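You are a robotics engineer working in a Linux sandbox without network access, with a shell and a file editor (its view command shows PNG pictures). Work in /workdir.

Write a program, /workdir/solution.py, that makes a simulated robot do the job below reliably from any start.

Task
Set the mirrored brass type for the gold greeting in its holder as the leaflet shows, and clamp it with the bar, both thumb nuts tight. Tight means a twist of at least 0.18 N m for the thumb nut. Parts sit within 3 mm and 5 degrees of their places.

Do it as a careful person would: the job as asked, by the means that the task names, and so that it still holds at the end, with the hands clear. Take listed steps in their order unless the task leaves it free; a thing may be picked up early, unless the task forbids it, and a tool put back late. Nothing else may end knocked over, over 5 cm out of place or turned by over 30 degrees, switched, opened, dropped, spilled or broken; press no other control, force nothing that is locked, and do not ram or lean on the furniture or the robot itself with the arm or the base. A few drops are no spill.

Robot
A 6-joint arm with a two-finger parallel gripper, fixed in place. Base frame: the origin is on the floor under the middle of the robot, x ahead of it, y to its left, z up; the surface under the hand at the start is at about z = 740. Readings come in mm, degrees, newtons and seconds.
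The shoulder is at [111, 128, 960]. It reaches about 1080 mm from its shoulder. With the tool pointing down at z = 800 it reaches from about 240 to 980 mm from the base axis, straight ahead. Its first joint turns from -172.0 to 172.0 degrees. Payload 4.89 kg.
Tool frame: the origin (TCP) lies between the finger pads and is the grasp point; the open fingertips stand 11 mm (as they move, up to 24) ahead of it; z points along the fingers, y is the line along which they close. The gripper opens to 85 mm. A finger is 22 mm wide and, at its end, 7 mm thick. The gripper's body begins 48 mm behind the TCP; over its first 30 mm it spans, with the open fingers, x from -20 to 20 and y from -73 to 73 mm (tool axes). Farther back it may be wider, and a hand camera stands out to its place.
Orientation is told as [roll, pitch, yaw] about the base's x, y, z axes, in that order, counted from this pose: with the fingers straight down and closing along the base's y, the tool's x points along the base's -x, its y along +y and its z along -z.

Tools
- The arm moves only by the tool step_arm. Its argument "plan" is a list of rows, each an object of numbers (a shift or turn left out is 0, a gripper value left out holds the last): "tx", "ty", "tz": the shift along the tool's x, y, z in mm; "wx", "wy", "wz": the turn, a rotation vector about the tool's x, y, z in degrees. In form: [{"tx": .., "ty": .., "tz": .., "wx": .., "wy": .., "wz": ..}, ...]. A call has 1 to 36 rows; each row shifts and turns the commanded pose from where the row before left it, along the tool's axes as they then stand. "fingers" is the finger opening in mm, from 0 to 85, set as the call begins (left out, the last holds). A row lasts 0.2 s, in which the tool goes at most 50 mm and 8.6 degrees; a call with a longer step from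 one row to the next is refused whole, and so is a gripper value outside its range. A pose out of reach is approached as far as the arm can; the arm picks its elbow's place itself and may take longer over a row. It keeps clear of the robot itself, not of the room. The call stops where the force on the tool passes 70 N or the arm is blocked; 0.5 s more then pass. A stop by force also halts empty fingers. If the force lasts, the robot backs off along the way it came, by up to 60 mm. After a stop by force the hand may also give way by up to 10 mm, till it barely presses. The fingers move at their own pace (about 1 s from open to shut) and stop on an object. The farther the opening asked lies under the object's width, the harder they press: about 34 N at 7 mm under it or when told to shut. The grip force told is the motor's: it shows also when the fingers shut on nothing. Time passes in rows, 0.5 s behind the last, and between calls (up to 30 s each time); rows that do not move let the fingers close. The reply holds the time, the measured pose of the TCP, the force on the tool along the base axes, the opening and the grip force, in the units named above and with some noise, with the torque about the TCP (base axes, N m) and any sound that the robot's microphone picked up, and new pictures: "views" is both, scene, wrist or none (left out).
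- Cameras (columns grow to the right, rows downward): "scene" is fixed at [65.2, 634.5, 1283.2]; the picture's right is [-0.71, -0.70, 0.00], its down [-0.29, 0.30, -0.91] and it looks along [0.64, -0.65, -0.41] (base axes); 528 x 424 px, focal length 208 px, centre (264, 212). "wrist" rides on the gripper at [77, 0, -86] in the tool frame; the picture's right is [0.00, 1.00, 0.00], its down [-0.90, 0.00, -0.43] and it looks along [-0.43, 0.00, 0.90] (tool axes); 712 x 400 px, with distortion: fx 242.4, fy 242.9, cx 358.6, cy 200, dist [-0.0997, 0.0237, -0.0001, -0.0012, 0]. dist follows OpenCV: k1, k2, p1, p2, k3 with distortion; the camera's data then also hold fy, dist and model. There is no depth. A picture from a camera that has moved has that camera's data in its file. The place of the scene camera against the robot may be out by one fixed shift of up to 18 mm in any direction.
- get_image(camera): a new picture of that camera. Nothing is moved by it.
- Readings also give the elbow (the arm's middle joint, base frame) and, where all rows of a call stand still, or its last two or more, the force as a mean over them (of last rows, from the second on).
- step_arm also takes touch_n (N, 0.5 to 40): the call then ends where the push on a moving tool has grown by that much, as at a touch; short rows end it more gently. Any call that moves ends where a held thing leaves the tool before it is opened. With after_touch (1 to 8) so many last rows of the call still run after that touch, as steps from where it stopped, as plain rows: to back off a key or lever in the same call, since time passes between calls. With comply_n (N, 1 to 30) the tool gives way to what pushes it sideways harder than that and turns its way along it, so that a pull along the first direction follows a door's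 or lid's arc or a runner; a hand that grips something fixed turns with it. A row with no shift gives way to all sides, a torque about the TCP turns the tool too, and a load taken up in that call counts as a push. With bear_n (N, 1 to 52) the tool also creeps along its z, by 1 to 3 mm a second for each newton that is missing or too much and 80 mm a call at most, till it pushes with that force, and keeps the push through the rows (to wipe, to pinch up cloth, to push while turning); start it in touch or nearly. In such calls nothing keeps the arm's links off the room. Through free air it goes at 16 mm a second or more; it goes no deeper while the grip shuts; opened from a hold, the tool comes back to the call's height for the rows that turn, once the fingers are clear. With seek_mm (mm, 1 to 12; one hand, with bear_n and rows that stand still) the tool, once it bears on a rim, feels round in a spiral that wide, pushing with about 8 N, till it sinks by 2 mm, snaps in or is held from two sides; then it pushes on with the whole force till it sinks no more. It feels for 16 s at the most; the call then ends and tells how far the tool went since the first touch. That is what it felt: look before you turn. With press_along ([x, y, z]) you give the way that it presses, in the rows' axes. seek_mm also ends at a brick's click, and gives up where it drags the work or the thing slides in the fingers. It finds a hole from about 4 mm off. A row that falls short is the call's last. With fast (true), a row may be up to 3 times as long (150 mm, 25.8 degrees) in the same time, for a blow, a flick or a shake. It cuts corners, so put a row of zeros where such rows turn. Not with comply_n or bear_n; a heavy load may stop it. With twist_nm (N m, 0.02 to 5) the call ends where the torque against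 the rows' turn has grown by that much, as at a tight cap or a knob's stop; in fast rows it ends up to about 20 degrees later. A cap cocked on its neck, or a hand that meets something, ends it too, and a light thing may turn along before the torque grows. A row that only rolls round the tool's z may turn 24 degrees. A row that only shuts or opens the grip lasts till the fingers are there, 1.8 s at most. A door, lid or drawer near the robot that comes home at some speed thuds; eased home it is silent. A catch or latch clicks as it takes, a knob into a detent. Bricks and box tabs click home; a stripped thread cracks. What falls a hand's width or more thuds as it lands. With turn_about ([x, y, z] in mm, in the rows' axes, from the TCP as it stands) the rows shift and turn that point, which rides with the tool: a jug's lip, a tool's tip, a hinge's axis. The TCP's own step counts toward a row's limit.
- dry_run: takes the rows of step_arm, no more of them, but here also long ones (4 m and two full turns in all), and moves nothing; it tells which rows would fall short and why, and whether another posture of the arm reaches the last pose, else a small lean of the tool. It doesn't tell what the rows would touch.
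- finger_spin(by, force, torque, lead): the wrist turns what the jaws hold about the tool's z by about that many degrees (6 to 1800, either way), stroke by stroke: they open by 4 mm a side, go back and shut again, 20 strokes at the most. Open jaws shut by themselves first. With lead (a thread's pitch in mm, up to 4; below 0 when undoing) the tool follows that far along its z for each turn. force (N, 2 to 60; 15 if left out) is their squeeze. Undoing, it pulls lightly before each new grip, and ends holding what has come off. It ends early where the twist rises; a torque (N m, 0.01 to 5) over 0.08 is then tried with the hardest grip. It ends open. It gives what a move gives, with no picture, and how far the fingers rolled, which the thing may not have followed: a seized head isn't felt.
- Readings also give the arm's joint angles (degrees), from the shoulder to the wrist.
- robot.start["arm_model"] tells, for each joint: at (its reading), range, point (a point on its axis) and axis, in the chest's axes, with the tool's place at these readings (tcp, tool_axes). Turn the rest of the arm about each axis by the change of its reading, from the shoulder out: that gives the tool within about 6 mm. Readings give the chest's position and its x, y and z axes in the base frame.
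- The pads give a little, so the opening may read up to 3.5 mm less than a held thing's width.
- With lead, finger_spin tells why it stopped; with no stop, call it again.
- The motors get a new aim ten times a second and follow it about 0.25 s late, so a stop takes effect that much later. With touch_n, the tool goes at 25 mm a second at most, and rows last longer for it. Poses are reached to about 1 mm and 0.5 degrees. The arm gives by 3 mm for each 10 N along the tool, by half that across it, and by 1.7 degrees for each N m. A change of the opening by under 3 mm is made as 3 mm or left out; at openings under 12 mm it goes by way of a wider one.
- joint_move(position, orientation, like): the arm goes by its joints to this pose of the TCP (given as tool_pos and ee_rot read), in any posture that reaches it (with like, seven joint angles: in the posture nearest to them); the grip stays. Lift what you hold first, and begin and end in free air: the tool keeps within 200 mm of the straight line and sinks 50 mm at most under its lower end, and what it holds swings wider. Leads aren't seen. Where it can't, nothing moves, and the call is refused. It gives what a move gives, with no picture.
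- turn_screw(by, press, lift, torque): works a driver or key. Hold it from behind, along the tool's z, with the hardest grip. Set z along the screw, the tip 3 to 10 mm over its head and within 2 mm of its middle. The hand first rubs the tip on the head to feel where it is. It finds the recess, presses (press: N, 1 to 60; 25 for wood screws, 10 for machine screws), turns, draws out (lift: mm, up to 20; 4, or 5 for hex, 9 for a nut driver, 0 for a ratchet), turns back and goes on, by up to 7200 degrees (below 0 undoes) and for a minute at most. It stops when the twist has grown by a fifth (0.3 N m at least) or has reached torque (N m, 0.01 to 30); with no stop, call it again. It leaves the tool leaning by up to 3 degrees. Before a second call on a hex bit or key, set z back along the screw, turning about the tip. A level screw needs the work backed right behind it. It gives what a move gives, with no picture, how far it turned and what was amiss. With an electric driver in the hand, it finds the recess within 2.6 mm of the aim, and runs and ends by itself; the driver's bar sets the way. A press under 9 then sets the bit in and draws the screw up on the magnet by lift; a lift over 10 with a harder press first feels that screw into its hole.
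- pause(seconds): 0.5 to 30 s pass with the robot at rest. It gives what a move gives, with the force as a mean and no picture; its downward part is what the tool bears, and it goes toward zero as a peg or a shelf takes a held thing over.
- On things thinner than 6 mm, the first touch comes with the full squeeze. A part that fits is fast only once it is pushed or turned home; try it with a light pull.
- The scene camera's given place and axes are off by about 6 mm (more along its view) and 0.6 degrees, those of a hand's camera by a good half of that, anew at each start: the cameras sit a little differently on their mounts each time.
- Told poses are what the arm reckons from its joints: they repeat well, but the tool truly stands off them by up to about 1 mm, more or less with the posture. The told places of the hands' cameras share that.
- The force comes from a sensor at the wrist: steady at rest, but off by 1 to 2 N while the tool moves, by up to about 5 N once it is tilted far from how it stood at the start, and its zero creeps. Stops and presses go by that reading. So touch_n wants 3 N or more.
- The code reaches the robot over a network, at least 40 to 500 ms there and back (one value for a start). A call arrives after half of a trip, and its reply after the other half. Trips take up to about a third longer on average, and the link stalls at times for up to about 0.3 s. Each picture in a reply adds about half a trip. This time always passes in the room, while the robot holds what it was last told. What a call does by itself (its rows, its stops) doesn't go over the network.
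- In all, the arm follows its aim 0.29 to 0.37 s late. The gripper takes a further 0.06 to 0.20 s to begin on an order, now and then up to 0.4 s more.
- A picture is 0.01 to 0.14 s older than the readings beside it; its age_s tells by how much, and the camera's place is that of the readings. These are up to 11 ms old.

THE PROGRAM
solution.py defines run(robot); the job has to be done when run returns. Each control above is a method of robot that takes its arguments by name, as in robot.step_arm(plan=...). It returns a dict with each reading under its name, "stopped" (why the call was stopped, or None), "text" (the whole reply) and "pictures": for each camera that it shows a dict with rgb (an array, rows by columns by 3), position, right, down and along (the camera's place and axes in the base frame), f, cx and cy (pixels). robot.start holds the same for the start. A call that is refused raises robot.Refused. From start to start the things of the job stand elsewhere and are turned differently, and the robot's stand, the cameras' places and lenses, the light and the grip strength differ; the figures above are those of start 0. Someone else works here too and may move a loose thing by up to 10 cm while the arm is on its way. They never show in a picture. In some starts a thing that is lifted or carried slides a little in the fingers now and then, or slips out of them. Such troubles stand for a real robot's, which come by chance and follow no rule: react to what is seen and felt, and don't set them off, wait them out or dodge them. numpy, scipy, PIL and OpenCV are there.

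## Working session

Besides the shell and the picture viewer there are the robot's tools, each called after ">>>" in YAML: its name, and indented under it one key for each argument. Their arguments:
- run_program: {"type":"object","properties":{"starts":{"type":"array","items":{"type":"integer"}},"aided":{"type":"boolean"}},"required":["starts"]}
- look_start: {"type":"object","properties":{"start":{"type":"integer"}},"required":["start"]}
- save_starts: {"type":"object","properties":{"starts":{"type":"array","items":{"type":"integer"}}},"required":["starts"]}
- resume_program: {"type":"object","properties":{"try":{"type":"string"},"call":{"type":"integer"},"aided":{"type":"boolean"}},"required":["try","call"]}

Start 0 reads:
t: 0.0
tool_pos: [547.5, -49.2, 1087.0]
ee_rot: [0.0, 0.0, -0.1]
force: [0.0, 0.0, 0.0]
moment: [0.0, 0.0, 0.0]
finger_gap: 85.2
gripper_force: 0.1
joint angles: [-21.6, -2.3, 0.0, 100.4, 98.2, 90.0, -21.5]
elbow: [47.0, 12.9, 1385.0]
chest position: [-0.2, 0.0, 960.0]
chest axes: [[1.0, 0.0, 0.0], [0.0, 1.0, 0.0], [0.0, 0.0, 1.0]]
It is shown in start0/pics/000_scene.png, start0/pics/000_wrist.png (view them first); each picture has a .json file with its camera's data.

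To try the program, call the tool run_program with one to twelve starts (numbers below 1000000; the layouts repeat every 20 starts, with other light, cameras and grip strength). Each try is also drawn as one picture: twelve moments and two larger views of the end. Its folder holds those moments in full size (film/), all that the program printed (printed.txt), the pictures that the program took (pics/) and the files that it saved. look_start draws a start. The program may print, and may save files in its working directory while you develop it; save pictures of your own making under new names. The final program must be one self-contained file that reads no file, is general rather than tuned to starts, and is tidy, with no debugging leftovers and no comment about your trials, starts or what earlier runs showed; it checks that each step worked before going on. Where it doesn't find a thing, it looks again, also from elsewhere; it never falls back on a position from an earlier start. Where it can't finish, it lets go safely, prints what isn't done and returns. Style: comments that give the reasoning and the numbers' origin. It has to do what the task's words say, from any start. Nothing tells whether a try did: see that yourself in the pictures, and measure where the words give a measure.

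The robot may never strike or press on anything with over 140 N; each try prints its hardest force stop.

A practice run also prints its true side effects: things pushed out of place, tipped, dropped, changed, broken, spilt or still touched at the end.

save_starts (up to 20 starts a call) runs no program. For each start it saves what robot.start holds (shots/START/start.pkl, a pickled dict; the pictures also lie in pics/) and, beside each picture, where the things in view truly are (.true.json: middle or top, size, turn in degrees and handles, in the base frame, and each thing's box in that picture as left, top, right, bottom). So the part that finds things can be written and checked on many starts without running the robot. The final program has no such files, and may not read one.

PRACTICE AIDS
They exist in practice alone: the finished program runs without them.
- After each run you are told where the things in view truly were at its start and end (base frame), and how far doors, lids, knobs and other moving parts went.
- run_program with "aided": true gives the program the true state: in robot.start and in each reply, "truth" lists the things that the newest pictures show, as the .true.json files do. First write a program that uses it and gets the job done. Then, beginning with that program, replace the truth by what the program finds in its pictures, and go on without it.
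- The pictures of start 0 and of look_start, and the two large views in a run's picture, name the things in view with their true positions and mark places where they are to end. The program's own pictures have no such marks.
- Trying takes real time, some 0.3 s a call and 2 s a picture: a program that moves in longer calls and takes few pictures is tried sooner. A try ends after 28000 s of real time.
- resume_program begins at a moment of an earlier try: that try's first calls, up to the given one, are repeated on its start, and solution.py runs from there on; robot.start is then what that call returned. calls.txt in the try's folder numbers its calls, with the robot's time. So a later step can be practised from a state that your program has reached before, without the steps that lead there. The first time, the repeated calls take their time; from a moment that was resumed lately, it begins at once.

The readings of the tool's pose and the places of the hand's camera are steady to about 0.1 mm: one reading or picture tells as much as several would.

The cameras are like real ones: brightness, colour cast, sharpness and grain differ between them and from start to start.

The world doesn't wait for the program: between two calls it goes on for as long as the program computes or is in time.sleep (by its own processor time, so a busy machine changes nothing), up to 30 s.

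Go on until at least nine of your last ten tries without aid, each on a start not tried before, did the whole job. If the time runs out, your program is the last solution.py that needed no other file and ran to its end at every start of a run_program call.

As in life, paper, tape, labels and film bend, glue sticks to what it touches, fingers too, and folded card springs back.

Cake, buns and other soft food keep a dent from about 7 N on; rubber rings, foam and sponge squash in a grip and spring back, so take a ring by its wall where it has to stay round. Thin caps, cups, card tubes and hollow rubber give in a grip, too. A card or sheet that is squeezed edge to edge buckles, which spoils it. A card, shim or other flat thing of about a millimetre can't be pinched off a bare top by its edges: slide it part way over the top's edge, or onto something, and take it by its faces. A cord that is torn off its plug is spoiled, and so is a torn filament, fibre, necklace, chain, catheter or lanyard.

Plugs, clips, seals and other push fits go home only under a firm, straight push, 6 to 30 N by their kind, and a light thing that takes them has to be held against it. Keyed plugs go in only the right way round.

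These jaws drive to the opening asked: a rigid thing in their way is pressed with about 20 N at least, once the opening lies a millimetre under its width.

```bash
cd /workdir && ls -laR . | head -50 && cat start0/pics/*.json; nproc; free -g; python3 -c "import cv2, numpy, scipy, sys; print(cv2.__version__, numpy.__version__, scipy.__version__, sys.version)"
```

```text
.:
total 16
drwxr-xr-x  4 agent agent 4096 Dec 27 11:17 .
drwxr-xr-x 22 root  root  4096 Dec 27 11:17 ..
drwxr-xr-x  2 agent agent 4096 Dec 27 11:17 pics
drwxr-xr-x  3 agent agent 4096 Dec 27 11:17 start0

./pics:
total 8
drwxr-xr-x 2 agent agent 4096 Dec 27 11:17 .
drwxr-xr-x 4 agent agent 4096 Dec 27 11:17 ..

./start0:
total 12
drwxr-xr-x 3 agent agent 4096 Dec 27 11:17 .
drwxr-xr-x 4 agent agent 4096 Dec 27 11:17 ..
drwxr-xr-x 2 agent agent 4096 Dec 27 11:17 pics

./start0/pics:
total 788
drwxr-xr-x 2 agent agent   4096 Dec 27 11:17 .
drwxr-xr-x 3 agent agent   4096 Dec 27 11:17 ..
-rw-r--r-- 1 agent agent    196 Jan  1  1970 000_scene.json
-rw-r--r-- 1 agent agent 321027 Jan  1  1970 000_scene.png
-rw-r--r-- 1 agent agent    275 Jan  1  1970 000_wrist.json
-rw-r--r-- 1 agent agent 465457 Jan  1  1970 000_wrist.png
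{"position": [65.2, 634.5, 1283.2], "right": [-0.7127, -0.7014, 0.0], "down": [-0.2907, 0.2954, -0.9101], "along": [0.6383, -0.6486, -0.4145], "f": 207.7, "cx": 264.0, "cy": 212.0, "age_s": 0.056}{"position": [470.5, -48.7, 1173.7], "right": [0.0013, 1.0, -0.0013], "down": [0.9021, -0.0006, 0.4314], "along": [0.4314, -0.0018, -0.9021], "f": 242.4, "cx": 358.6, "cy": 200.0, "fy": 242.9, "dist": [-0.0997, 0.0237, -0.0001, -0.0012, 0], "model": "radial", "age_s": 0.052}2
               total        used        free      shared  buff/cache   available
Mem:               3           0           3           0           0           3
Swap:              0           0           0
4.12.0 2.3.5 1.16.1 3.13.15 (main, Aug  5 2026, 12:25:43) [GCC 15.3.0]
```

View /workdir/start0/pics/000_scene.png

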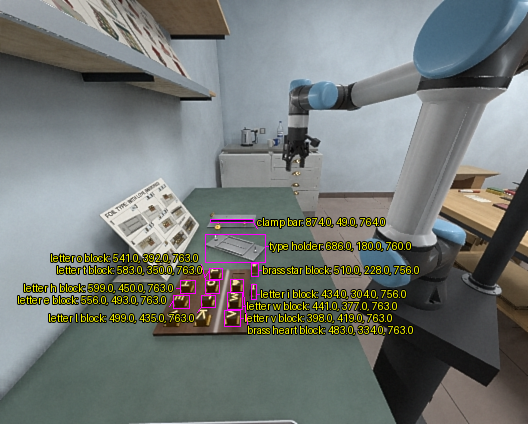

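View /workdir/start0/pics/000_wrist.png

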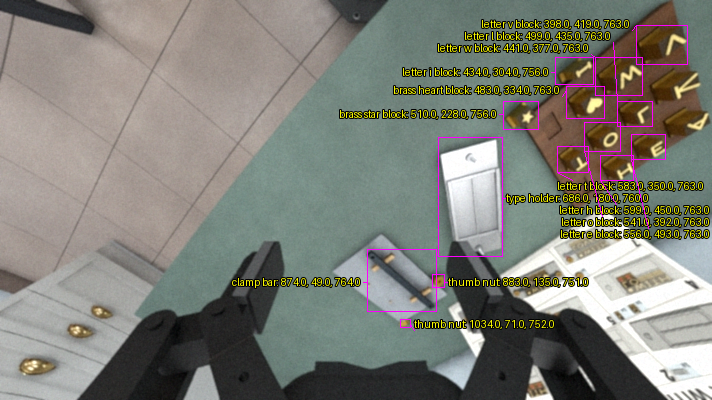

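>>> save_starts:
  starts: [0,1,2,3,4,5,6,7,8,9,10,11,12,13,14,15,16,17,18,19]

```text
shots/0: start.pkl, pics/000_scene.true.json, pics/000_wrist.true.json
shots/1: start.pkl, pics/000_scene.true.json, pics/000_wrist.true.json
shots/2: start.pkl, pics/000_scene.true.json, pics/000_wrist.true.json
shots/3: start.pkl, pics/000_scene.true.json, pics/000_wrist.true.json
shots/4: start.pkl, pics/000_scene.true.json, pics/000_wrist.true.json
shots/5: start.pkl, pics/000_scene.true.json, pics/000_wrist.true.json
shots/6: start.pkl, pics/000_scene.true.json, pics/000_wrist.true.json
shots/7: start.pkl, pics/000_scene.true.json, pics/000_wrist.true.json
shots/8: start.pkl, pics/000_scene.true.json, pics/000_wrist.true.json
shots/9: start.pkl, pics/000_scene.true.json, pics/000_wrist.true.json
shots/10: start.pkl, pics/000_scene.true.json, pics/000_wrist.true.json
shots/11: start.pkl, pics/000_scene.true.json, pics/000_wrist.true.json
shots/12: start.pkl, pics/000_scene.true.json, pics/000_wrist.true.json
shots/13: start.pkl, pics/000_scene.true.json, pics/000_wrist.true.json
shots/14: start.pkl, pics/000_scene.true.json, pics/000_wrist.true.json
shots/15: start.pkl, pics/000_scene.true.json, pics/000_wrist.true.json
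shots/16: start.pkl, pics/000_scene.true.json, pics/000_wrist.true.json
shots/17: start.pkl, pics/000_scene.true.json, pics/000_wrist.true.json
shots/18: start.pkl, pics/000_scene.true.json, pics/000_wrist.true.json
shots/19: start.pkl, pics/000_scene.true.json, pics/000_wrist.true.json
```

>>> look_start:
  start: 1

```text
t: 0.0
tool_pos: [606.5, -168.0, 1051.5]
ee_rot: [0.0, 0.0, 0.0]
force: [0.0, 0.0, 0.0]
moment: [0.0, 0.0, 0.0]
finger_gap: 85.2
gripper_force: 0.1
joint angles: [-30.6, 9.9, 0.0, 92.6, 102.6, 90.0, -30.6]
elbow: [126.0, -31.1, 1379.0]
chest position: [-0.1, -0.1, 960.0]
chest axes: [[1.0, 0.0, 0.0], [0.0, 1.0, 0.0], [0.0, 0.0, 1.0]]
pictures: runs/002_start1/pics/000_scene.png, runs/002_start1/pics/000_wrist.png
```

```bash
cd /workdir && ls shots/0 shots/0/pics; cat shots/0/pics/000_wrist.true.json; echo; cat shots/0/pics/000_scene.true.json; python3 -c "
import pickle
d=pickle.load(open('shots/0/start.pkl','rb'))
for k,v in d.items():
    if k=='pictures':
        for c,p in v.items(): print(c,{a:(b if a!='rgb' else b.shape) for a,b in p.items()})
    else: print(k,v)
"
```

```text
shots/0:
pics
start.pkl

shots/0/pics:
000_scene.json
000_scene.png
000_scene.true.json
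000_wrist.json
000_wrist.png
000_wrist.true.json
{"time_s": 0.0, "things": [{"name": "type holder", "centre": [686.0, 180.0, 760.0], "size": [250.0, 104.0, 40.0], "yaw": 17.0, "tilt": 0, "foot_top_z": [740.0, 780.0], "box": [438, 137, 502, 256]}, {"name": "brass star block", "centre": [510.0, 228.0, 756.0], "size": [25.0, 40.0, 32.0], "yaw": -132.0, "tilt": 0, "foot_top_z": [740.0, 772.0], "box": [503, 101, 538, 129]}, {"name": "letter w block", "centre": [441.0, 377.0, 763.0], "size": [36.0, 40.0, 32.0], "yaw": -45.0, "tilt": 0, "foot_top_z": [747.0, 779.0], "box": [595, 57, 642, 95]}, {"name": "letter i block", "centre": [434.0, 304.0, 756.0], "size": [15.0, 40.0, 32.0], "yaw": 43.0, "tilt": 0, "foot_top_z": [740.0, 772.0], "box": [555, 57, 593, 84]}, {"name": "letter t block", "centre": [583.0, 350.0, 763.0], "size": [26.0, 40.0, 32.0], "yaw": -45.0, "tilt": 0, "foot_top_z": [747.0, 779.0], "box": [557, 146, 588, 172]}, {"name": "letter h block", "centre": [599.0, 450.0, 763.0], "size": [28.0, 40.0, 32.0], "yaw": -45.0, "tilt": 0, "foot_top_z": [747.0, 779.0], "box": [600, 155, 633, 180]}, {"name": "letter l block", "centre": [499.0, 435.0, 763.0], "size": [21.0, 40.0, 32.0], "yaw": -45.0, "tilt": 0, "foot_top_z": [747.0, 779.0], "box": [617, 101, 652, 126]}, {"name": "letter o block", "centre": [541.0, 392.0, 763.0], "size": [29.0, 40.0, 32.0], "yaw": -45.0, "tilt": 0, "foot_top_z": [747.0, 779.0], "box": [584, 122, 620, 151]}, {"name": "letter v block", "centre": [398.0, 419.0, 763.0], "size": [27.0, 40.0, 32.0], "yaw": -45.0, "tilt": 0, "foot_top_z": [747.0, 779.0], "box": [636, 25, 687, 64]}, {"name": "letter e block", "centre": [556.0, 493.0, 763.0], "size": [23.0, 40.0, 32.0], "yaw": -45.0, "tilt": 0, "foot_top_z": [747.0, 779.0], "box": [631, 134, 665, 159]}, {"name":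 "brass heart block", "centre": [483.0, 334.0, 763.0], "size": [30.0, 40.0, 32.0], "yaw": -45.0, "tilt": 0, "foot_top_z": [747.0, 779.0], "box": [566, 86, 604, 118]}, {"name": "clamp bar", "centre": [874.0, 49.0, 764.0], "size": [232.0, 15.0, 10.0], "yaw": 44.0, "tilt": 0, "foot_top_z": [759.0, 769.0], "box": [367, 249, 436, 311]}, {"name": "thumb nut", "centre": [883.0, 135.0, 751.0], "size": [26.0, 26.0, 12.0], "yaw": -102.0, "tilt": 24, "foot_top_z": [738.0, 764.0], "box": [432, 274, 444, 287]}, {"name": "thumb nut", "centre": [1034.0, 71.0, 752.0], "size": [26.0, 26.0, 12.0], "yaw": 170.0, "tilt": 35, "foot_top_z": [737.0, 767.0], "box": [400, 319, 410, 327]}]}
{"time_s": 0.0, "things": [{"name": "type holder", "centre": [686.0, 180.0, 760.0], "size": [250.0, 104.0, 40.0], "yaw": 17.0, "tilt": 0, "foot_top_z": [740.0, 780.0], "box": [205, 234, 265, 262]}, {"name": "brass star block", "centre": [510.0, 228.0, 756.0], "size": [25.0, 40.0, 32.0], "yaw": -132.0, "tilt": 0, "foot_top_z": [740.0, 772.0], "box": [251, 263, 258, 276]}, {"name": "letter w block", "centre": [441.0, 377.0, 763.0], "size": [36.0, 40.0, 32.0], "yaw": -45.0, "tilt": 0, "foot_top_z": [747.0, 779.0], "box": [227, 292, 242, 309]}, {"name": "letter i block", "centre": [434.0, 304.0, 756.0], "size": [15.0, 40.0, 32.0], "yaw": 43.0, "tilt": 0, "foot_top_z": [740.0, 772.0], "box": [251, 284, 256, 299]}, {"name": "letter t block", "centre": [583.0, 350.0, 763.0], "size": [26.0, 40.0, 32.0], "yaw": -45.0, "tilt": 0, "foot_top_z": [747.0, 779.0], "box": [209, 268, 222, 279]}, {"name": "letter h block", "centre": [599.0, 450.0, 763.0], "size": [28.0, 40.0, 32.0], "yaw": -45.0, "tilt": 0, "foot_top_z": [747.0, 779.0], "box": [180, 280, 195, 293]}, {"name": "letter l block", "centre": [499.0, 435.0, 763.0], "size":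 [21.0, 40.0, 32.0], "yaw": -45.0, "tilt": 0, "foot_top_z": [747.0, 779.0], "box": [201, 295, 215, 307]}, {"name": "letter o block", "centre": [541.0, 392.0, 763.0], "size": [29.0, 40.0, 32.0], "yaw": -45.0, "tilt": 0, "foot_top_z": [747.0, 779.0], "box": [205, 280, 219, 293]}, {"name": "letter v block", "centre": [398.0, 419.0, 763.0], "size": [27.0, 40.0, 32.0], "yaw": -45.0, "tilt": 0, "foot_top_z": [747.0, 779.0], "box": [224, 310, 240, 326]}, {"name": "letter e block", "centre": [556.0, 493.0, 763.0], "size": [23.0, 40.0, 32.0], "yaw": -45.0, "tilt": 0, "foot_top_z": [747.0, 779.0], "box": [173, 295, 189, 308]}, {"name": "brass heart block", "centre": [483.0, 334.0, 763.0], "size": [30.0, 40.0, 32.0], "yaw": -45.0, "tilt": 0, "foot_top_z": [747.0, 779.0], "box": [230, 279, 243, 292]}, {"name": "clamp bar", "centre": [874.0, 49.0, 764.0], "size": [232.0, 15.0, 10.0], "yaw": 44.0, "tilt": 0, "foot_top_z": [759.0, 769.0], "box": [210, 219, 253, 222]}, {"name": "thumb nut", "centre": [883.0, 135.0, 751.0], "size": [26.0, 26.0, 12.0], "yaw": -102.0, "tilt": 24, "foot_top_z": [738.0, 764.0]}, {"name": "thumb nut", "centre": [1034.0, 71.0, 752.0], "size": [26.0, 26.0, 12.0], "yaw": 170.0, "tilt": 35, "foot_top_z": [737.0, 767.0]}]}stopped None
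text t: 0.0
tool_pos: [547.5, -49.2, 1087.0]
ee_rot: [0.0, 0.0, -0.1]
force: [0.0, 0.0, 0.0]
moment: [0.0, 0.0, 0.0]
finger_gap: 85.2
gripper_force: 0.1
joint angles: [-21.6, -2.3, 0.0, 100.4, 98.2, 90.0, -21.5]
elbow: [47.0, 12.9, 1385.0]
chest position: [-0.2, 0.0, 960.0]
chest axes: [[1.0, 0.0, 0.0], [0.0, 1.0, 0.0], [0.0, 0.0, 1.0]]
t 0.0
tool_pos [547.5, -49.2, 1087.0]
ee_rot [0.0, 0.0, -0.1]
force [0.0, 0.0, 0.0]
moment [0.0, 0.0, 0.0]
finger_gap 85.2
gripper_force 0.1
joint angles [-21.6, -2.3, 0.0, 100.4, 98.2, 90.0, -21.5]
elbow [47.0, 12.9, 1385.0]
chest position [-0.2, 0.0, 960.0]
chest axes [[1.0, 0.0, 0.0], [0.0, 1.0, 0.0], [0.0, 0.0, 1.0]]
scene {'position': array([  65.2,  634.5, 1283.2]), 'right': array([-0.7127, -0.7014,  0.    ]), 'down': array([-0.2907,  0.2954, -0.9101]), 'along': array([ 0.6383, -0.6486, -0.4145]), 'f': 207.7, 'cx': 264.0, 'cy': 212.0, 'age_s': 0.056, 'rgb': (424, 528, 3)}
wrist {'position': array([ 470.5,  -48.7, 1173.7]), 'right': array([ 0.0013,  1.    , -0.0013]), 'down': array([ 9.021e-01, -6.000e-04,  4.314e-01]), 'along': array([ 0.4314, -0.0018, -0.9021]), 'f': 242.4, 'cx': 358.6, 'cy': 200.0, 'fy': 242.9, 'dist': array([-0.0997,  0.0237, -0.0001, -0.0012,  0.    ]), 'model': 'radial', 'age_s': 0.052, 'rgb': (400, 712, 3)}
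arm_model {'at': [-21.61, -2.29, 0.0, 100.45, 98.2, 90.01, -21.52], 'range': [[-170.0, 170.0], [-95.0, 112.0], [0.0, 0.0], [2.0, 164.0], [-66.0, 273.0], [-170.0, 170.0], [-175.0, 175.0]], 'point': [[60.0, 0.0, 0.0], [110.8, 128.3, 0.0], [110.8, 128.3, 0.0], [46.8, 12.7, 424.7], [407.6, -130.2, 369.0], [454.4, -12.1, 369.0], [547.4, -48.9, 269.1]], 'axis': [[0.0, 0.0, 1.0], [0.3683, 0.9297, 0.0], [0.0, 0.0, 0.0], [0.3683, 0.9297, 0.0], [-0.3683, -0.9297, 0.0], [-0.9297, 0.3683, -0.0007], [0.0006, -0.0003, -1.0]], 'slides': [False, False, False, False, False, False, False], 'tcp': [547.5, -49.0, 127.0], 'tool_axes': [[-1.0, 0.0016, -0.0006], [0.0016, 1.0, -0.0003], [0.0006, -0.0003, -1.0]]}
```

View /workdir/runs/002_start1/pics/000_wrist.png

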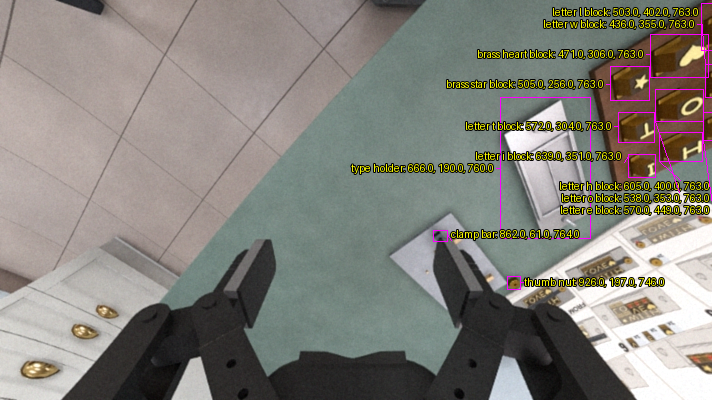

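View /workdir/runs/002_start1/pics/000_scene.png

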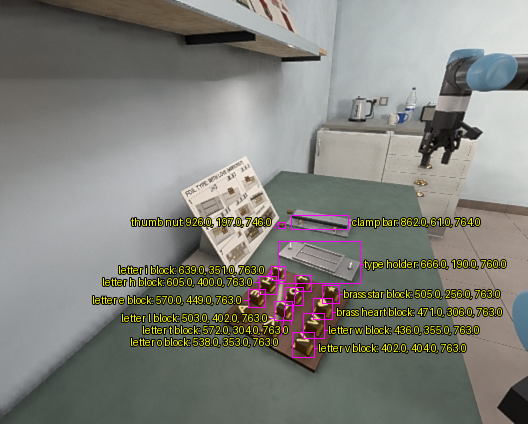

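```bash
cd /workdir && python3 -c "
import json,pickle
for s in range(20):
    T={}
    d=pickle.load(open(f'shots/{s}/start.pkl','rb'))
    print('==',s,d['tool_pos'],d['pictures']['scene']['position'],d['pictures']['scene']['f'],d['pictures']['wrist']['f'],d['pictures']['wrist']['dist'][:2],d['pictures']['wrist']['rgb'].shape,d['pictures']['scene']['rgb'].shape, d['chest position'])
    for c in ['scene','wrist']:
        for t in json.load(open(f'shots/{s}/pics/000_{c}.true.json'))['things']:
            T[(t['name'],tuple(t['centre']))]=t
    print('; '.join(f\"{k[0].replace('letter ','').replace(' block','').replace('brass ','')} {int(k[1][0])},{int(k[1][1])},{int(k[1][2])} y{int(t['yaw'])}\"+(f\" T{t['tilt']}\" if t['tilt'] else '') for k,t in T.items()))
"
python3 -c "
import pickle,cv2,numpy as np
ims=[pickle.load(open(f'/workdir/shots/{s}/start.pkl','rb'))['pictures']['wrist']['rgb'] for s in range(20)]
ims=[cv2.resize(i,(534,300),interpolation=cv2.INTER_AREA) for i in ims]
M=np.vstack([np.hstack(ims[r*4:r*4+4]) for r in range(5)])
cv2.imwrite('/tmp/m.png',M[:,:,::-1])
"
```

```text
== 0 [547.5, -49.2, 1087.0] [  65.2  634.5 1283.2] 207.7 242.4 [-0.0997  0.0237] (400, 712, 3) (424, 528, 3) [-0.2, 0.0, 960.0]
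type holder 686,180,760 y17; star 510,228,756 y-132; w 441,377,763 y-45; i 434,304,756 y43; t 583,350,763 y-45; h 599,450,763 y-45; l 499,435,763 y-45; o 541,392,763 y-45; v 398,419,763 y-45; e 556,493,763 y-45; heart 483,334,763 y-45; clamp bar 874,49,764 y44; thumb nut 883,135,751 y-102 T24; thumb nut 1034,71,752 y170 T35
== 1 [606.5, -168.0, 1051.5] [  69.8  641.7 1282.1] 263.1 242.4 [-0.0997  0.0237] (400, 712, 3) (424, 528, 3) [-0.1, -0.1, 960.0]
type holder 666,190,760 y35; star 505,256,763 y-55; w 436,355,763 y-55; i 639,351,763 y-55; t 572,304,763 y-55; h 605,400,763 y-55; l 503,402,763 y-55; o 538,353,763 y-55; v 402,404,763 y-55; e 570,449,763 y-55; heart 471,306,763 y-55; clamp bar 862,61,764 y43; thumb nut 926,197,746 y139
== 2 [348.8, 311.7, 1025.4] [ 229.5  493.1 1271.8] 254.8 242.4 [-0.0997  0.0237] (400, 712, 3) (424, 528, 3) [0.0, -0.0, 960.0]
type holder 682,309,760 y75; star 485,430,763 y-45; w 401,516,763 y-45; i 601,546,763 y-45; t 543,488,763 y-45; h 559,589,763 y-45; l 459,573,763 y-45; o 501,531,763 y-45; v 358,558,763 y-45; e 517,631,763 y-45; heart 443,473,763 y-45; clamp bar 866,209,764 y45; thumb nut 883,94,755 y102; thumb nut 907,310,755 y-42; type board 480,552,746 y-45; k 416,616,763 y-45
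== 3 [418.6, -128.0, 1021.0] [  63.4  638.8 1436.4] 235.9 242.4 [-0.0997  0.0237] (400, 712, 3) (424, 528, 3) [-0.1, 0.0, 959.9]
type holder 663,270,760 y-149; star 528,351,763 y-39; w 435,427,763 y-39; i 632,479,763 y-39; t 580,415,763 y-39; h 586,517,763 y-39; l 487,491,763 y-39; o 534,453,763 y-39; v 389,465,763 y-39; e 539,554,763 y-39; heart 482,389,763 y-39; clamp bar 881,133,764 y46; thumb nut 1008,132,755 y-34; thumb nut 971,77,755 y146
== 4 [556.3, 72.3, 994.9] [  63.   495.6 1433. ] 261.4 242.4 [-0.0997  0.0237] (400, 712, 3) (424, 528, 3) [0.0, -0.1, 960.1]
type holder 626,293,760 y94; star 451,396,763 y-48; w 371,486,763 y-48; i 574,505,763 y-48; t 513,450,763 y-48; h 534,550,763 y-48; l 433,540,763 y-48; o 473,495,763 y-48; v 332,530,763 y-48; e 494,595,763 y-48; heart 411,441,763 y-48; clamp bar 847,168,764 y47; thumb nut 932,191,755 y40; thumb nut 978,165,755 y139; clamp board 869,147,749 y-43
== 5 [553.5, 85.9, 1002.8] [  67.3  497.7 1276.8] 244.1 242.4 [-0.0997  0.0237] (400, 712, 3) (424, 528, 3) [-0.1, -0.0, 960.1]
type holder 712,275,760 y67; star 561,398,763 y-45; w 476,483,763 y-45; i 740,511,756 y-32; t 619,456,763 y-45; h 634,556,763 y-45; l 534,541,763 y-45; o 576,499,763 y-45; v 433,525,763 y-45; e 592,599,763 y-45; heart 518,441,763 y-45; clamp bar 902,173,764 y45; thumb nut 1030,183,755 y-151; thumb nut 951,66,752 y-165 T34
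== 6 [563.5, 88.6, 1030.0] [  52.   631.7 1277.4] 199.4 242.4 [-0.0997  0.0237] (400, 712, 3) (424, 528, 3) [-0.1, -0.0, 960.1]
type holder 683,-271,760 y86; star 504,-48,763 y-98; w 521,71,763 y-98; i 666,-72,763 y-98; t 585,-60,763 y-98; h 674,-12,763 y-98; l 602,59,763 y-98; o 593,-1,763 y-98; v 530,130,763 y-98; e 683,47,763 y-98; heart 512,11,763 y-98; clamp bar 610,-488,764 y6; thumb nut 732,-566,755 y136; k 611,118,763 y-98; type board 598,29,746 y-98; a 692,106,763 y-98
== 7 [412.8, -152.4, 1082.7] [  63.3 -492.  1434.8] 263.0 242.4 [-0.0997  0.0237] (400, 712, 3) (424, 528, 3) [0.0, -0.1, 960.2]
type holder 613,-282,760 y23; star 485,-115,763 y-92; w 489,5,763 y-92; i 649,-121,763 y-92; t 567,-118,763 y-92; h 651,-61,763 y-92; l 735,-14,750 y-4 T90; o 569,-58,763 y-92; v 491,65,763 y-92; e 653,-1,763 y-92; heart 487,-55,763 y-92; clamp bar 626,-519,764 y-6; thumb nut 614,-605,755 y-45; thumb nut 556,-575,755 y-64; type board 570,-28,746 y-92; k 573,62,763 y-92
== 8 [531.7, 176.8, 985.0] [  61.8  494.  1272.7] 179.6 242.4 [-0.0997  0.0237] (400, 712, 3) (424, 528, 3) [-0.1, 0.1, 959.9]
type holder 415,552,760 y-65; star 122,473,756 y90; w 95,528,763 y0; i 215,692,763 y0; t 215,610,763 y0; h 155,692,763 y0; l 95,610,763 y0; o 155,610,763 y0; v 35,528,763 y0; e 95,692,763 y0; heart 155,528,763 y0; clamp bar 616,622,764 y89; thumb nut 730,634,751 y-30 T28; thumb nut 558,745,746 y-13
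== 9 [489.7, 297.7, 1067.2] [  57.  -482.8 1437.6] 203.4 242.4 [-0.0997  0.0237] (400, 712, 3) (424, 528, 3) [0.1, 0.0, 959.8]
type holder 677,328,760 y-122; star 472,455,763 y-47; w 389,543,763 y-47; i 591,568,763 y-47; t 531,511,763 y-47; h 550,611,763 y-47; l 449,599,763 y-47; o 490,555,763 y-47; v 348,586,763 y-47; e 509,655,763 y-47; heart 431,499,763 y-47; clamp bar 838,230,764 y52; thumb nut 921,263,755 y80; thumb nut 824,296,752 y92 T32; type board 470,577,746 y-47
== 10 [548.8, 341.5, 1052.1] [ 397.9  495.8 1429.1] 247.8 242.4 [-0.0997  0.0237] (400, 712, 3) (424, 528, 3) [0.0, 0.2, 960.1]
type holder 317,619,760 y-45; star 106,521,763 y0; w -14,521,763 y0; i 106,685,763 y0; t 106,603,763 y0; h 46,685,763 y0; l -14,603,763 y0; o 46,603,763 y0; v -74,521,763 y0; e -14,685,763 y0; heart 46,521,763 y0; clamp bar 519,608,764 y88; thumb nut 555,596,755 y4; thumb nut 613,605,755 y35; clamp board 549,607,749 y-2
== 11 [378.4, -276.1, 1030.7] [ 217.5  627.3 1285.8] 239.0 242.4 [-0.0997  0.0237] (400, 712, 3) (424, 528, 3) [-0.1, 0.1, 959.9]
type holder 618,-278,760 y-3; star 516,-137,763 y-86; w 507,-17,763 y-86; i 680,-125,763 y-86; t 598,-131,763 y-86; h 675,-65,763 y-86; l 589,-11,763 y-86; o 594,-71,763 y-86; v 503,42,763 y-86; e 671,-5,763 y-86; heart 512,-77,763 y-86; clamp bar 605,-519,764 y-8; thumb nut 710,-633,755 y-15; type board 591,-41,746 y-86
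== 12 [334.3, -540.3, 1006.1] [ 408.4  481.1 1280.6] 262.4 242.4 [-0.0997  0.0237] (400, 712, 3) (424, 528, 3) [0.1, 0.0, 960.3]
type holder 553,-430,760 y163; star 515,-205,763 y-97; w 529,-86,763 y-97; i 678,-224,763 y-97; t 597,-214,763 y-97; h 685,-164,763 y-97; l 611,-95,763 y-97; o 604,-155,763 y-97; v 536,-26,763 y-97; e 692,-104,763 y-97; heart 522,-145,763 y-97; clamp bar 606,-617,764 y-3; thumb nut 697,-661,755 y-47; thumb nut 654,-563,751 y-169 T24; clamp board 605,-647,749 y-93
== 13 [455.2, 224.6, 1026.1] [  67.3  651.9 1436.2] 205.4 242.4 [-0.0997  0.0237] (400, 712, 3) (424, 528, 3) [-0.1, 0.0, 960.0]
type holder 608,310,760 y-40; star 455,420,763 y-41; w 365,499,763 y-41; i 563,544,763 y-41; t 509,482,763 y-41; h 518,583,763 y-41; l 419,561,763 y-41; o 464,521,763 y-41; v 320,538,763 y-41; e 473,623,763 y-41; heart 410,460,763 y-41; clamp bar 800,196,764 y45; thumb nut 824,295,752 y146 T29; thumb nut 849,337,746 y145; type board 441,541,746 y-41
== 14 [557.6, 44.9, 1072.9] [  63.9 -635.1 1280.2] 258.4 242.4 [-0.0997  0.0237] (400, 712, 3) (424, 528, 3) [-0.0, 0.0, 960.0]
type holder 557,-287,760 y-2; star 514,-149,763 y-81; w 495,-30,763 y-81; i 676,-123,763 y-81; t 595,-136,763 y-81; h 667,-64,763 y-81; l 576,-17,763 y-81; o 586,-77,763 y-81; v 486,29,763 y-81; e 657,-4,763 y-81; heart 505,-90,763 y-81; clamp bar 625,-565,764 y-5; thumb nut 551,-658,755 y179; thumb nut 706,-529,755 y-130; k 567,42,763 y-81; a 648,55,763 y-81
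== 15 [537.1, 161.3, 1029.1] [ 238.5 -493.7 1279.3] 198.8 242.4 [-0.0997  0.0237] (400, 712, 3) (424, 528, 3) [-0.1, 0.0, 960.0]
type holder 582,-218,760 y-26; star 548,-30,763 y-78; w 523,87,763 y-78; i 709,4,763 y-78; t 629,-13,763 y-78; h 696,63,763 y-78; l 479,210,756 y113; o 616,46,763 y-78; v 511,146,763 y-78; e 684,122,763 y-78; heart 536,29,763 y-78; clamp bar 625,-430,764 y-2; thumb nut 719,-506,755 y-6; thumb nut 624,-491,755 y74; k 591,163,763 y-78; a 671,180,763 y-78
== 16 [210.1, 513.3, 1008.7] [ 230.5 -632.  1441.1] 266.6 242.4 [-0.0997  0.0237] (400, 712, 3) (424, 528, 3) [0.0, 0.2, 960.0]Traceback (most recent call last):
  File "<string>", line 10, in <module>
    print('; '.join(f"{k[0].replace('letter ','').replace(' block','').replace('brass ','')} {int(k[1][0])},{int(k[1][1])},{int(k[1][2])} y{int(t['yaw'])}"+(f" T{t['tilt']}" if t['tilt'] else '') for k,t in T.items()))
          ~~~~~~~~~^^^^^^^^^^^^^^^^^^^^^^^^^^^^^^^^^^^^^^^^^^^^^^^^^^^^^^^^^^^^^^^^^^^^^^^^^^^^^^^^^^^^^^^^^^^^^^^^^^^^^^^^^^^^^^^^^^^^^^^^^^^^^^^^^^^^^^^^^^^^^^^^^^^^^^^^^^^^^^^^^^^^^^^^^^^^^^^^^^^^^^^^^^^^^^^^^^^^^^
  File "<string>", line 10, in <genexpr>
    print('; '.join(f"{k[0].replace('letter ','').replace(' block','').replace('brass ','')} {int(k[1][0])},{int(k[1][1])},{int(k[1][2])} y{int(t['yaw'])}"+(f" T{t['tilt']}" if t['tilt'] else '') for k,t in T.items()))
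                                                                                                                                                ~^^^^^^^
KeyError: 'yaw'
```

View /tmp/m.png

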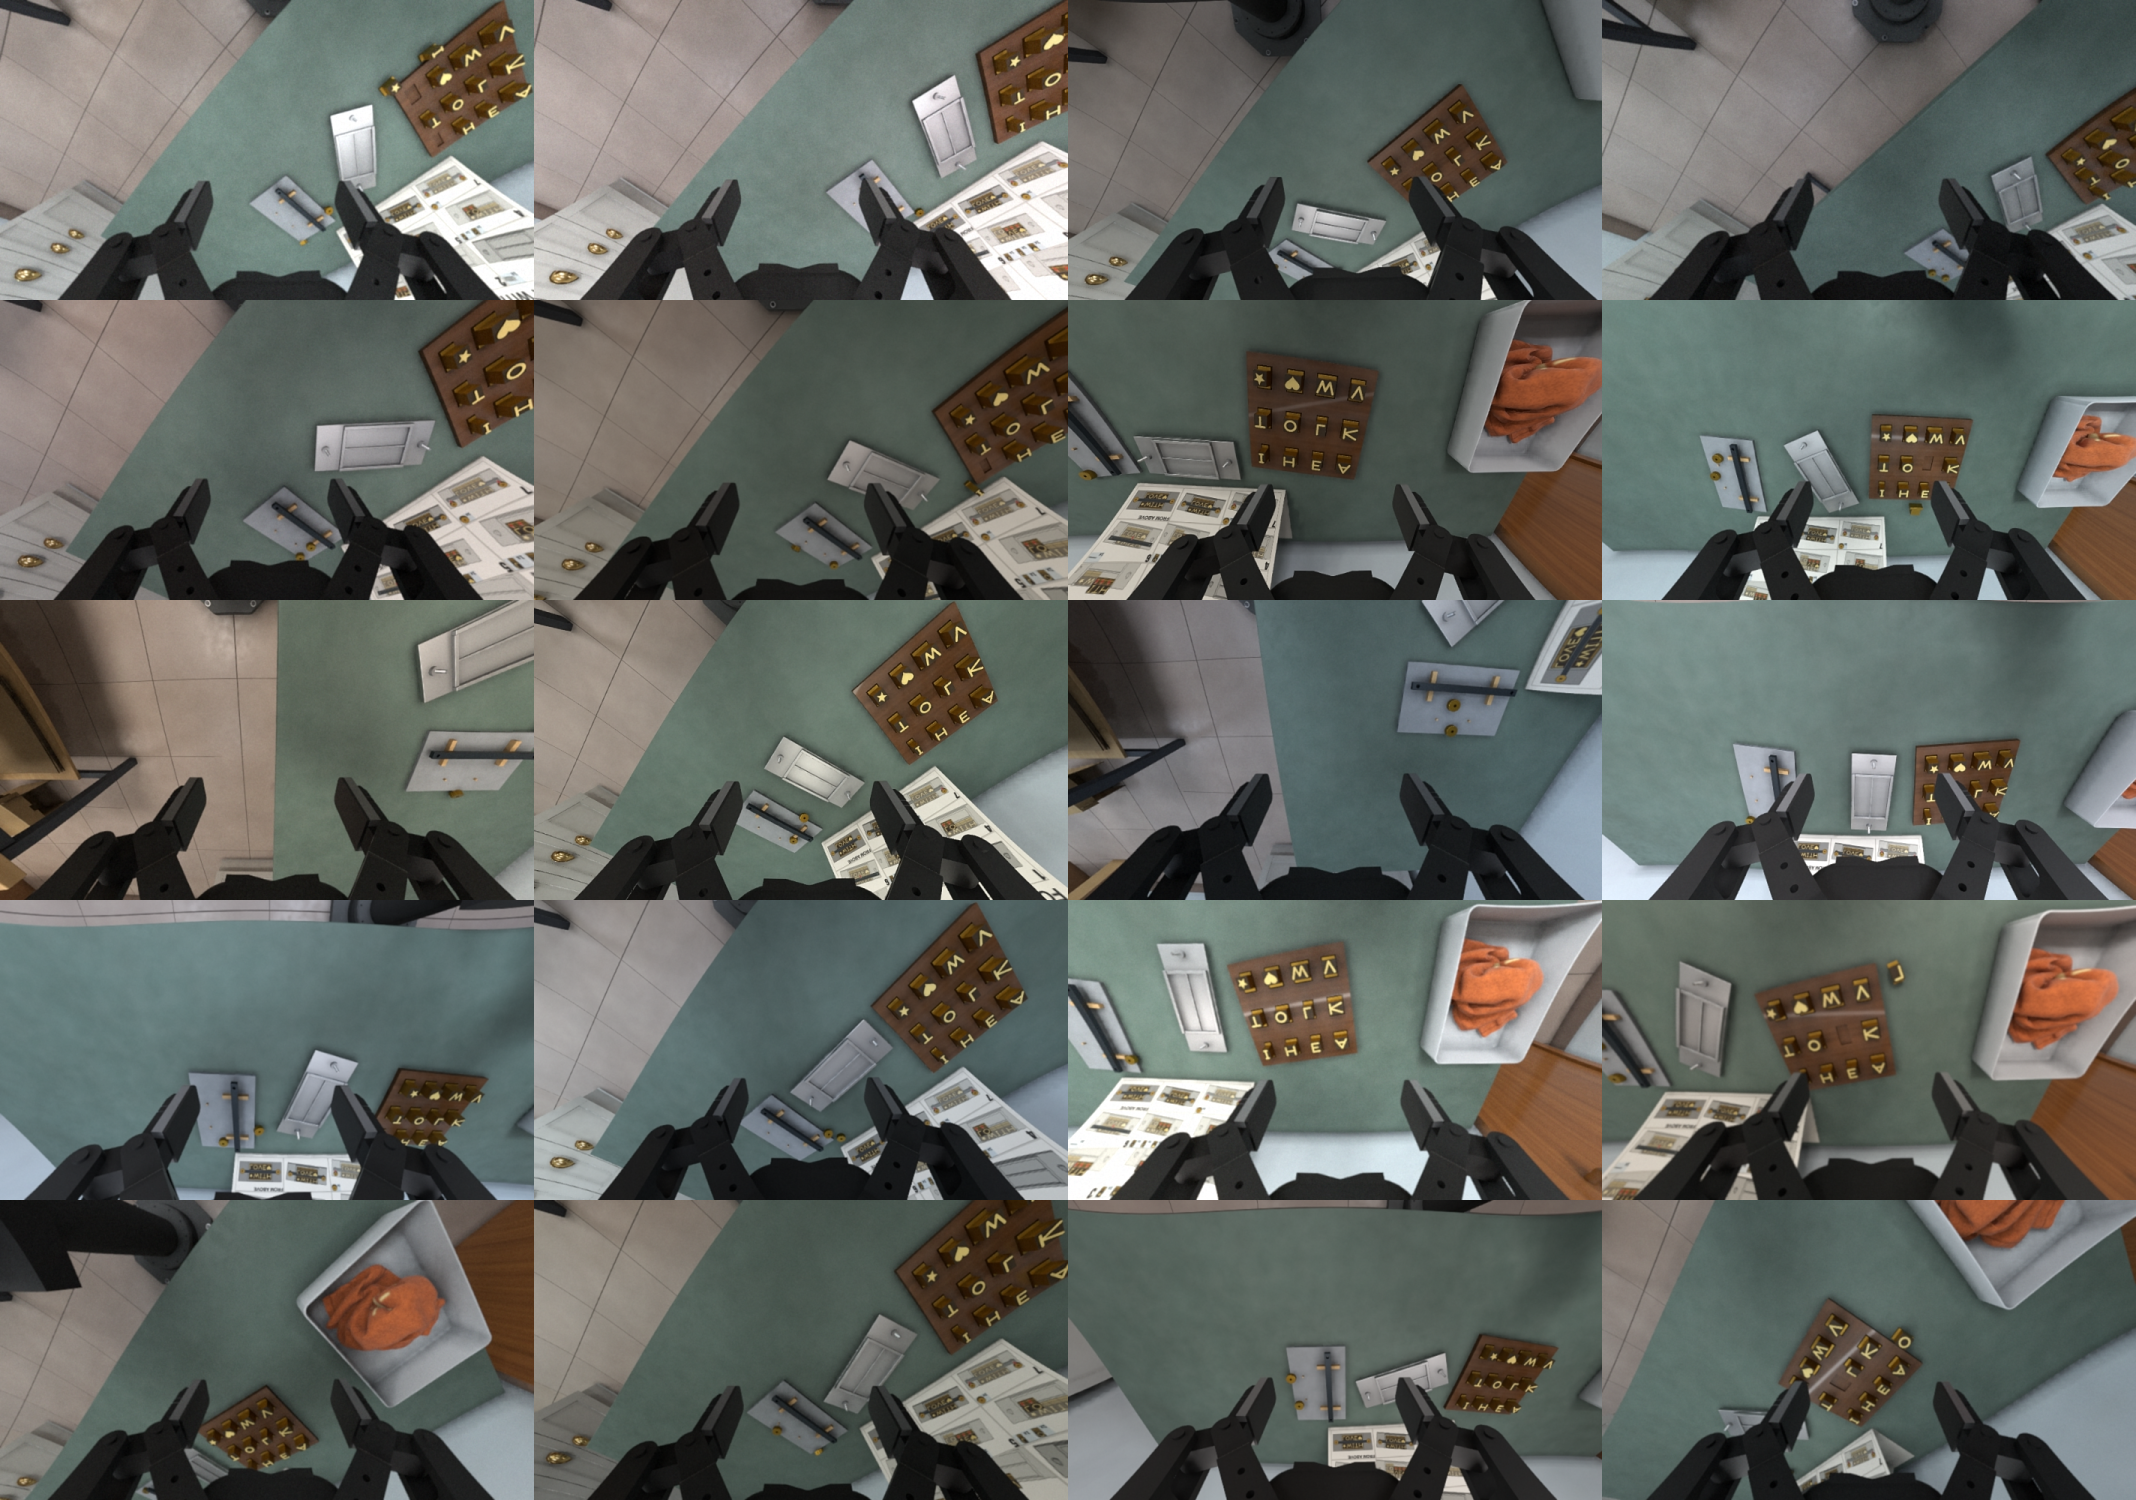

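```bash
cd /workdir && python3 -c "
import json,pickle
for s in range(20):
    T={}
    d=pickle.load(open(f'shots/{s}/start.pkl','rb'))
    for c in ['scene','wrist']:
        for t in json.load(open(f'shots/{s}/pics/000_{c}.true.json'))['things']:
            T[(t['name'],tuple(t.get('centre',[0,0,0])))]=t
    if s>=16:
        print('==',s,d['tool_pos'],d['pictures']['scene']['position'])
        print('; '.join(f\"{k[0].replace('letter ','').replace(' block','').replace('brass ','')} {int(k[1][0])},{int(k[1][1])},{int(k[1][2])} y{t.get('yaw')}\"+(f\" T{t.get('tilt')}\" if t.get('tilt') else '') for k,t in T.items()))
    for k,t in T.items():
        if 'yaw' not in t or 'board' in k[0] or t.get('tilt',0)>50 or k[0] in('letter k block','letter a block'): print(s,t)
"
python3 -c "
import pickle,cv2,numpy as np
ims=[pickle.load(open(f'/workdir/shots/{s}/start.pkl','rb'))['pictures']['scene']['rgb'] for s in range(20)]
M=np.vstack([np.hstack(ims[r*4:r*4+4]) for r in range(5)])
cv2.imwrite('/tmp/m.png',M[:,:,::-1])
"
```

```text
2 {'name': 'type board', 'centre': [480.0, 552.0, 746.0], 'size': [250.0, 250.0, 12.0], 'yaw': -45.0, 'tilt': 0, 'foot_top_z': [740.0, 752.0], 'box': [399, 108, 585, 271]}
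2 {'name': 'letter k block', 'centre': [416.0, 616.0, 763.0], 'size': [32.0, 40.0, 32.0], 'yaw': -45.0, 'tilt': 0, 'foot_top_z': [747.0, 779.0], 'box': [528, 169, 565, 202]}
4 {'name': 'clamp board', 'centre': [869.0, 147.0, 749.0], 'size': [150.0, 250.0, 19.0], 'yaw': -43.0, 'tilt': 0, 'foot_top_z': [740.0, 759.0], 'box': [323, 246, 458, 347]}
6 {'name': 'letter k block', 'centre': [611.0, 118.0, 763.0], 'size': [32.0, 40.0, 32.0], 'yaw': -98.0, 'tilt': 0, 'foot_top_z': [747.0, 779.0], 'box': [363, 159, 388, 188]}
6 {'name': 'type board', 'centre': [598.0, 29.0, 746.0], 'size': [250.0, 250.0, 12.0], 'yaw': -98.0, 'tilt': 0, 'foot_top_z': [740.0, 752.0], 'box': [235, 66, 415, 240]}
6 {'name': 'letter a block', 'centre': [692.0, 106.0, 763.0], 'size': [31.0, 40.0, 32.0], 'yaw': -98.0, 'tilt': 0, 'foot_top_z': [747.0, 779.0], 'box': [357, 205, 378, 233]}
7 {'name': 'letter l block', 'centre': [735.0, -14.0, 750.0], 'size': [21.0, 40.0, 32.0], 'yaw': -4.0, 'tilt': 90, 'foot_top_z': [740.0, 761.0], 'box': [408, 270, 428, 287]}
7 {'name': 'type board', 'centre': [570.0, -28.0, 746.0], 'size': [250.0, 250.0, 12.0], 'yaw': -92.0, 'tilt': 0, 'foot_top_z': [740.0, 752.0], 'box': [356, 152, 495, 267]}
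7 {'name': 'letter k block', 'centre': [573.0, 62.0, 763.0], 'size': [32.0, 40.0, 32.0], 'yaw': -92.0, 'tilt': 0, 'foot_top_z': [747.0, 779.0], 'box': [453, 209, 477, 231]}
9 {'name': 'type board', 'centre': [470.0, 577.0, 746.0], 'size': [250.0, 250.0, 12.0], 'yaw': -47.0, 'tilt': 0, 'foot_top_z': [740.0, 752.0], 'box': [419, -6, 620, 221]}
10 {'name': 'clamp board', 'centre': [549.0, 607.0, 749.0], 'size': [150.0, 250.0, 19.0], 'yaw': -2.0, 'tilt': 0, 'foot_top_z': [740.0, 759.0], 'box': [435, 81, 605, 182]}
11 {'name': 'type board', 'centre': [591.0, -41.0, 746.0], 'size': [250.0, 250.0, 12.0], 'yaw': -86.0, 'tilt': 0, 'foot_top_z': [740.0, 752.0], 'box': [413, 184, 558, 301]}
12 {'name': 'clamp board', 'centre': [605.0, -647.0, 749.0], 'size': [150.0, 250.0, 19.0], 'yaw': -93.0, 'tilt': 0, 'foot_top_z': [740.0, 759.0], 'box': [251, 228, 341, 331]}
13 {'name': 'type board', 'centre': [441.0, 541.0, 746.0], 'size': [250.0, 250.0, 12.0], 'yaw': -41.0, 'tilt': 0, 'foot_top_z': [740.0, 752.0], 'box': [443, -5, 662, 232]}
14 {'name': 'letter k block', 'centre': [567.0, 42.0, 763.0], 'size': [32.0, 40.0, 32.0], 'yaw': -81.0, 'tilt': 0, 'foot_top_z': [747.0, 779.0], 'box': [346, 127, 369, 154]}
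14 {'name': 'letter a block', 'centre': [648.0, 55.0, 763.0], 'size': [31.0, 40.0, 32.0], 'yaw': -81.0, 'tilt': 0, 'foot_top_z': [747.0, 779.0], 'box': [354, 174, 375, 200]}
15 {'name': 'letter k block', 'centre': [591.0, 163.0, 763.0], 'size': [32.0, 40.0, 32.0], 'yaw': -78.0, 'tilt': 0, 'foot_top_z': [747.0, 779.0], 'box': [346, 158, 371, 188]}
15 {'name': 'letter a block', 'centre': [671.0, 180.0, 763.0], 'size': [31.0, 40.0, 32.0], 'yaw': -78.0, 'tilt': 0, 'foot_top_z': [747.0, 779.0], 'box': [358, 204, 380, 233]}
== 16 [210.1, 513.3, 1008.7] [ 230.5 -632.  1441.1]
type holder 737,303,760 y40.0; star 559,360,763 y-53.0; w 486,456,763 y-53.0; i 690,460,763 y-53.0; t 624,410,763 y-53.0; h 653,507,763 y-53.0; l 552,505,763 y-53.0; o 588,458,763 y-53.0; v 450,504,763 y-53.0; e 617,555,763 y-53.0; heart 523,408,763 y-53.0; clamp bar 944,140,764 y43.0; thumb nut 892,39,755 y-46.0; orange t-shirt 214,735,776 yNone; garment tub 223,739,782 y45.0; k 515,553,763 y-53.0
16 {'name': 'orange t-shirt', 'centre': [214.0, 735.0, 776.0], 'corners': [[194.0, 614.0, 748.0], [250.0, 627.0, 748.0], [264.0, 851.0, 752.0], [168.0, 829.0, 746.0]], 'top_z': 855.0, 'own_corners': [[273.0, 682.0, 745.0], [216.0, 727.0, 745.0], [249.0, 839.0, 745.0], [198.0, 641.0, 745.0]], 'lies_open': 0.2, 'neck': [171.0, 810.0, 749.0], 'box': [429, 82, 594, 201]}
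16 {'name': 'letter k block', 'centre': [515.0, 553.0, 763.0], 'size': [32.0, 40.0, 32.0], 'yaw': -53.0, 'tilt': 0, 'foot_top_z': [747.0, 779.0], 'box': [367, 288, 392, 315]}
== 17 [535.4, 165.2, 1026.1] [ 232.6 -629.9 1450.7]
type holder 682,314,760 y-25.0; star 470,393,763 y-45.0; w 385,479,763 y-45.0; i 586,509,763 y-45.0; t 528,451,763 y-45.0; h 544,551,763 y-45.0; l 444,536,763 y-45.0; o 486,494,763 y-45.0; v 343,521,763 y-45.0; e 502,594,763 y-45.0; heart 428,436,763 y-45.0; clamp bar 831,173,764 y45.0; thumb nut 974,213,753 y-74.0 T43; thumb nut 876,90,755 y54.0; clamp board 852,152,749 y-45.0
17 {'name': 'clamp board', 'centre': [852.0, 152.0, 749.0], 'size': [150.0, 250.0, 19.0], 'yaw': -45.0, 'tilt': 0, 'foot_top_z': [740.0, 759.0], 'box': [283, 239, 420, 338]}
== 18 [375.5, -496.1, 1072.5] [ 397.4  627.6 1284.6]
type holder 594,-308,760 y110.0; star 499,-92,763 y-98.0; w 516,27,763 y-98.0; i 661,-115,763 y-98.0; t 580,-104,763 y-98.0; h 670,-56,763 y-98.0; l 597,15,763 y-98.0; o 589,-44,763 y-98.0; v 525,86,763 y-98.0; e 678,4,763 y-98.0; heart 508,-32,763 y-98.0; clamp bar 611,-515,764 y1.0; thumb nut 576,-618,755 y119.0; thumb nut 671,-604,755 y12.0; clamp board 611,-545,749 y-89.0
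18 {'name': 'clamp board', 'centre': [611.0, -545.0, 749.0], 'size': [150.0, 250.0, 19.0], 'yaw': -89.0, 'tilt': 0, 'foot_top_z': [740.0, 759.0], 'box': [291, 194, 370, 294]}
== 19 [379.3, 499.1, 1024.3] [ 230.5 -479.8 1445.5]
type holder 714,191,760 y-91.0; star 560,324,763 y-35.0; w 462,394,763 y-35.0; i 655,458,763 y-35.0; t 608,391,763 y-35.0; h 606,492,763 y-35.0; l 510,460,763 y-35.0; o 444,567,756 y147.0; v 414,428,763 y-35.0; e 558,527,763 y-35.0; heart 511,359,763 y-35.0; clamp bar 906,104,764 y49.0; thumb nut 942,62,755 y41.0; thumb nut 948,215,755 y83.0; k 461,495,763 y-35.0; a 509,562,763 y-35.0
19 {'name': 'letter k block', 'centre': [461.0, 495.0, 763.0], 'size': [32.0, 40.0, 32.0], 'yaw': -35.0, 'tilt': 0, 'foot_top_z': [747.0, 779.0], 'box': [341, 180, 372, 213]}
19 {'name': 'letter a block', 'centre': [509.0, 562.0, 763.0], 'size': [31.0, 40.0, 32.0], 'yaw': -35.0, 'tilt': 0, 'foot_top_z': [747.0, 779.0], 'box': [381, 206, 411, 238]}
```

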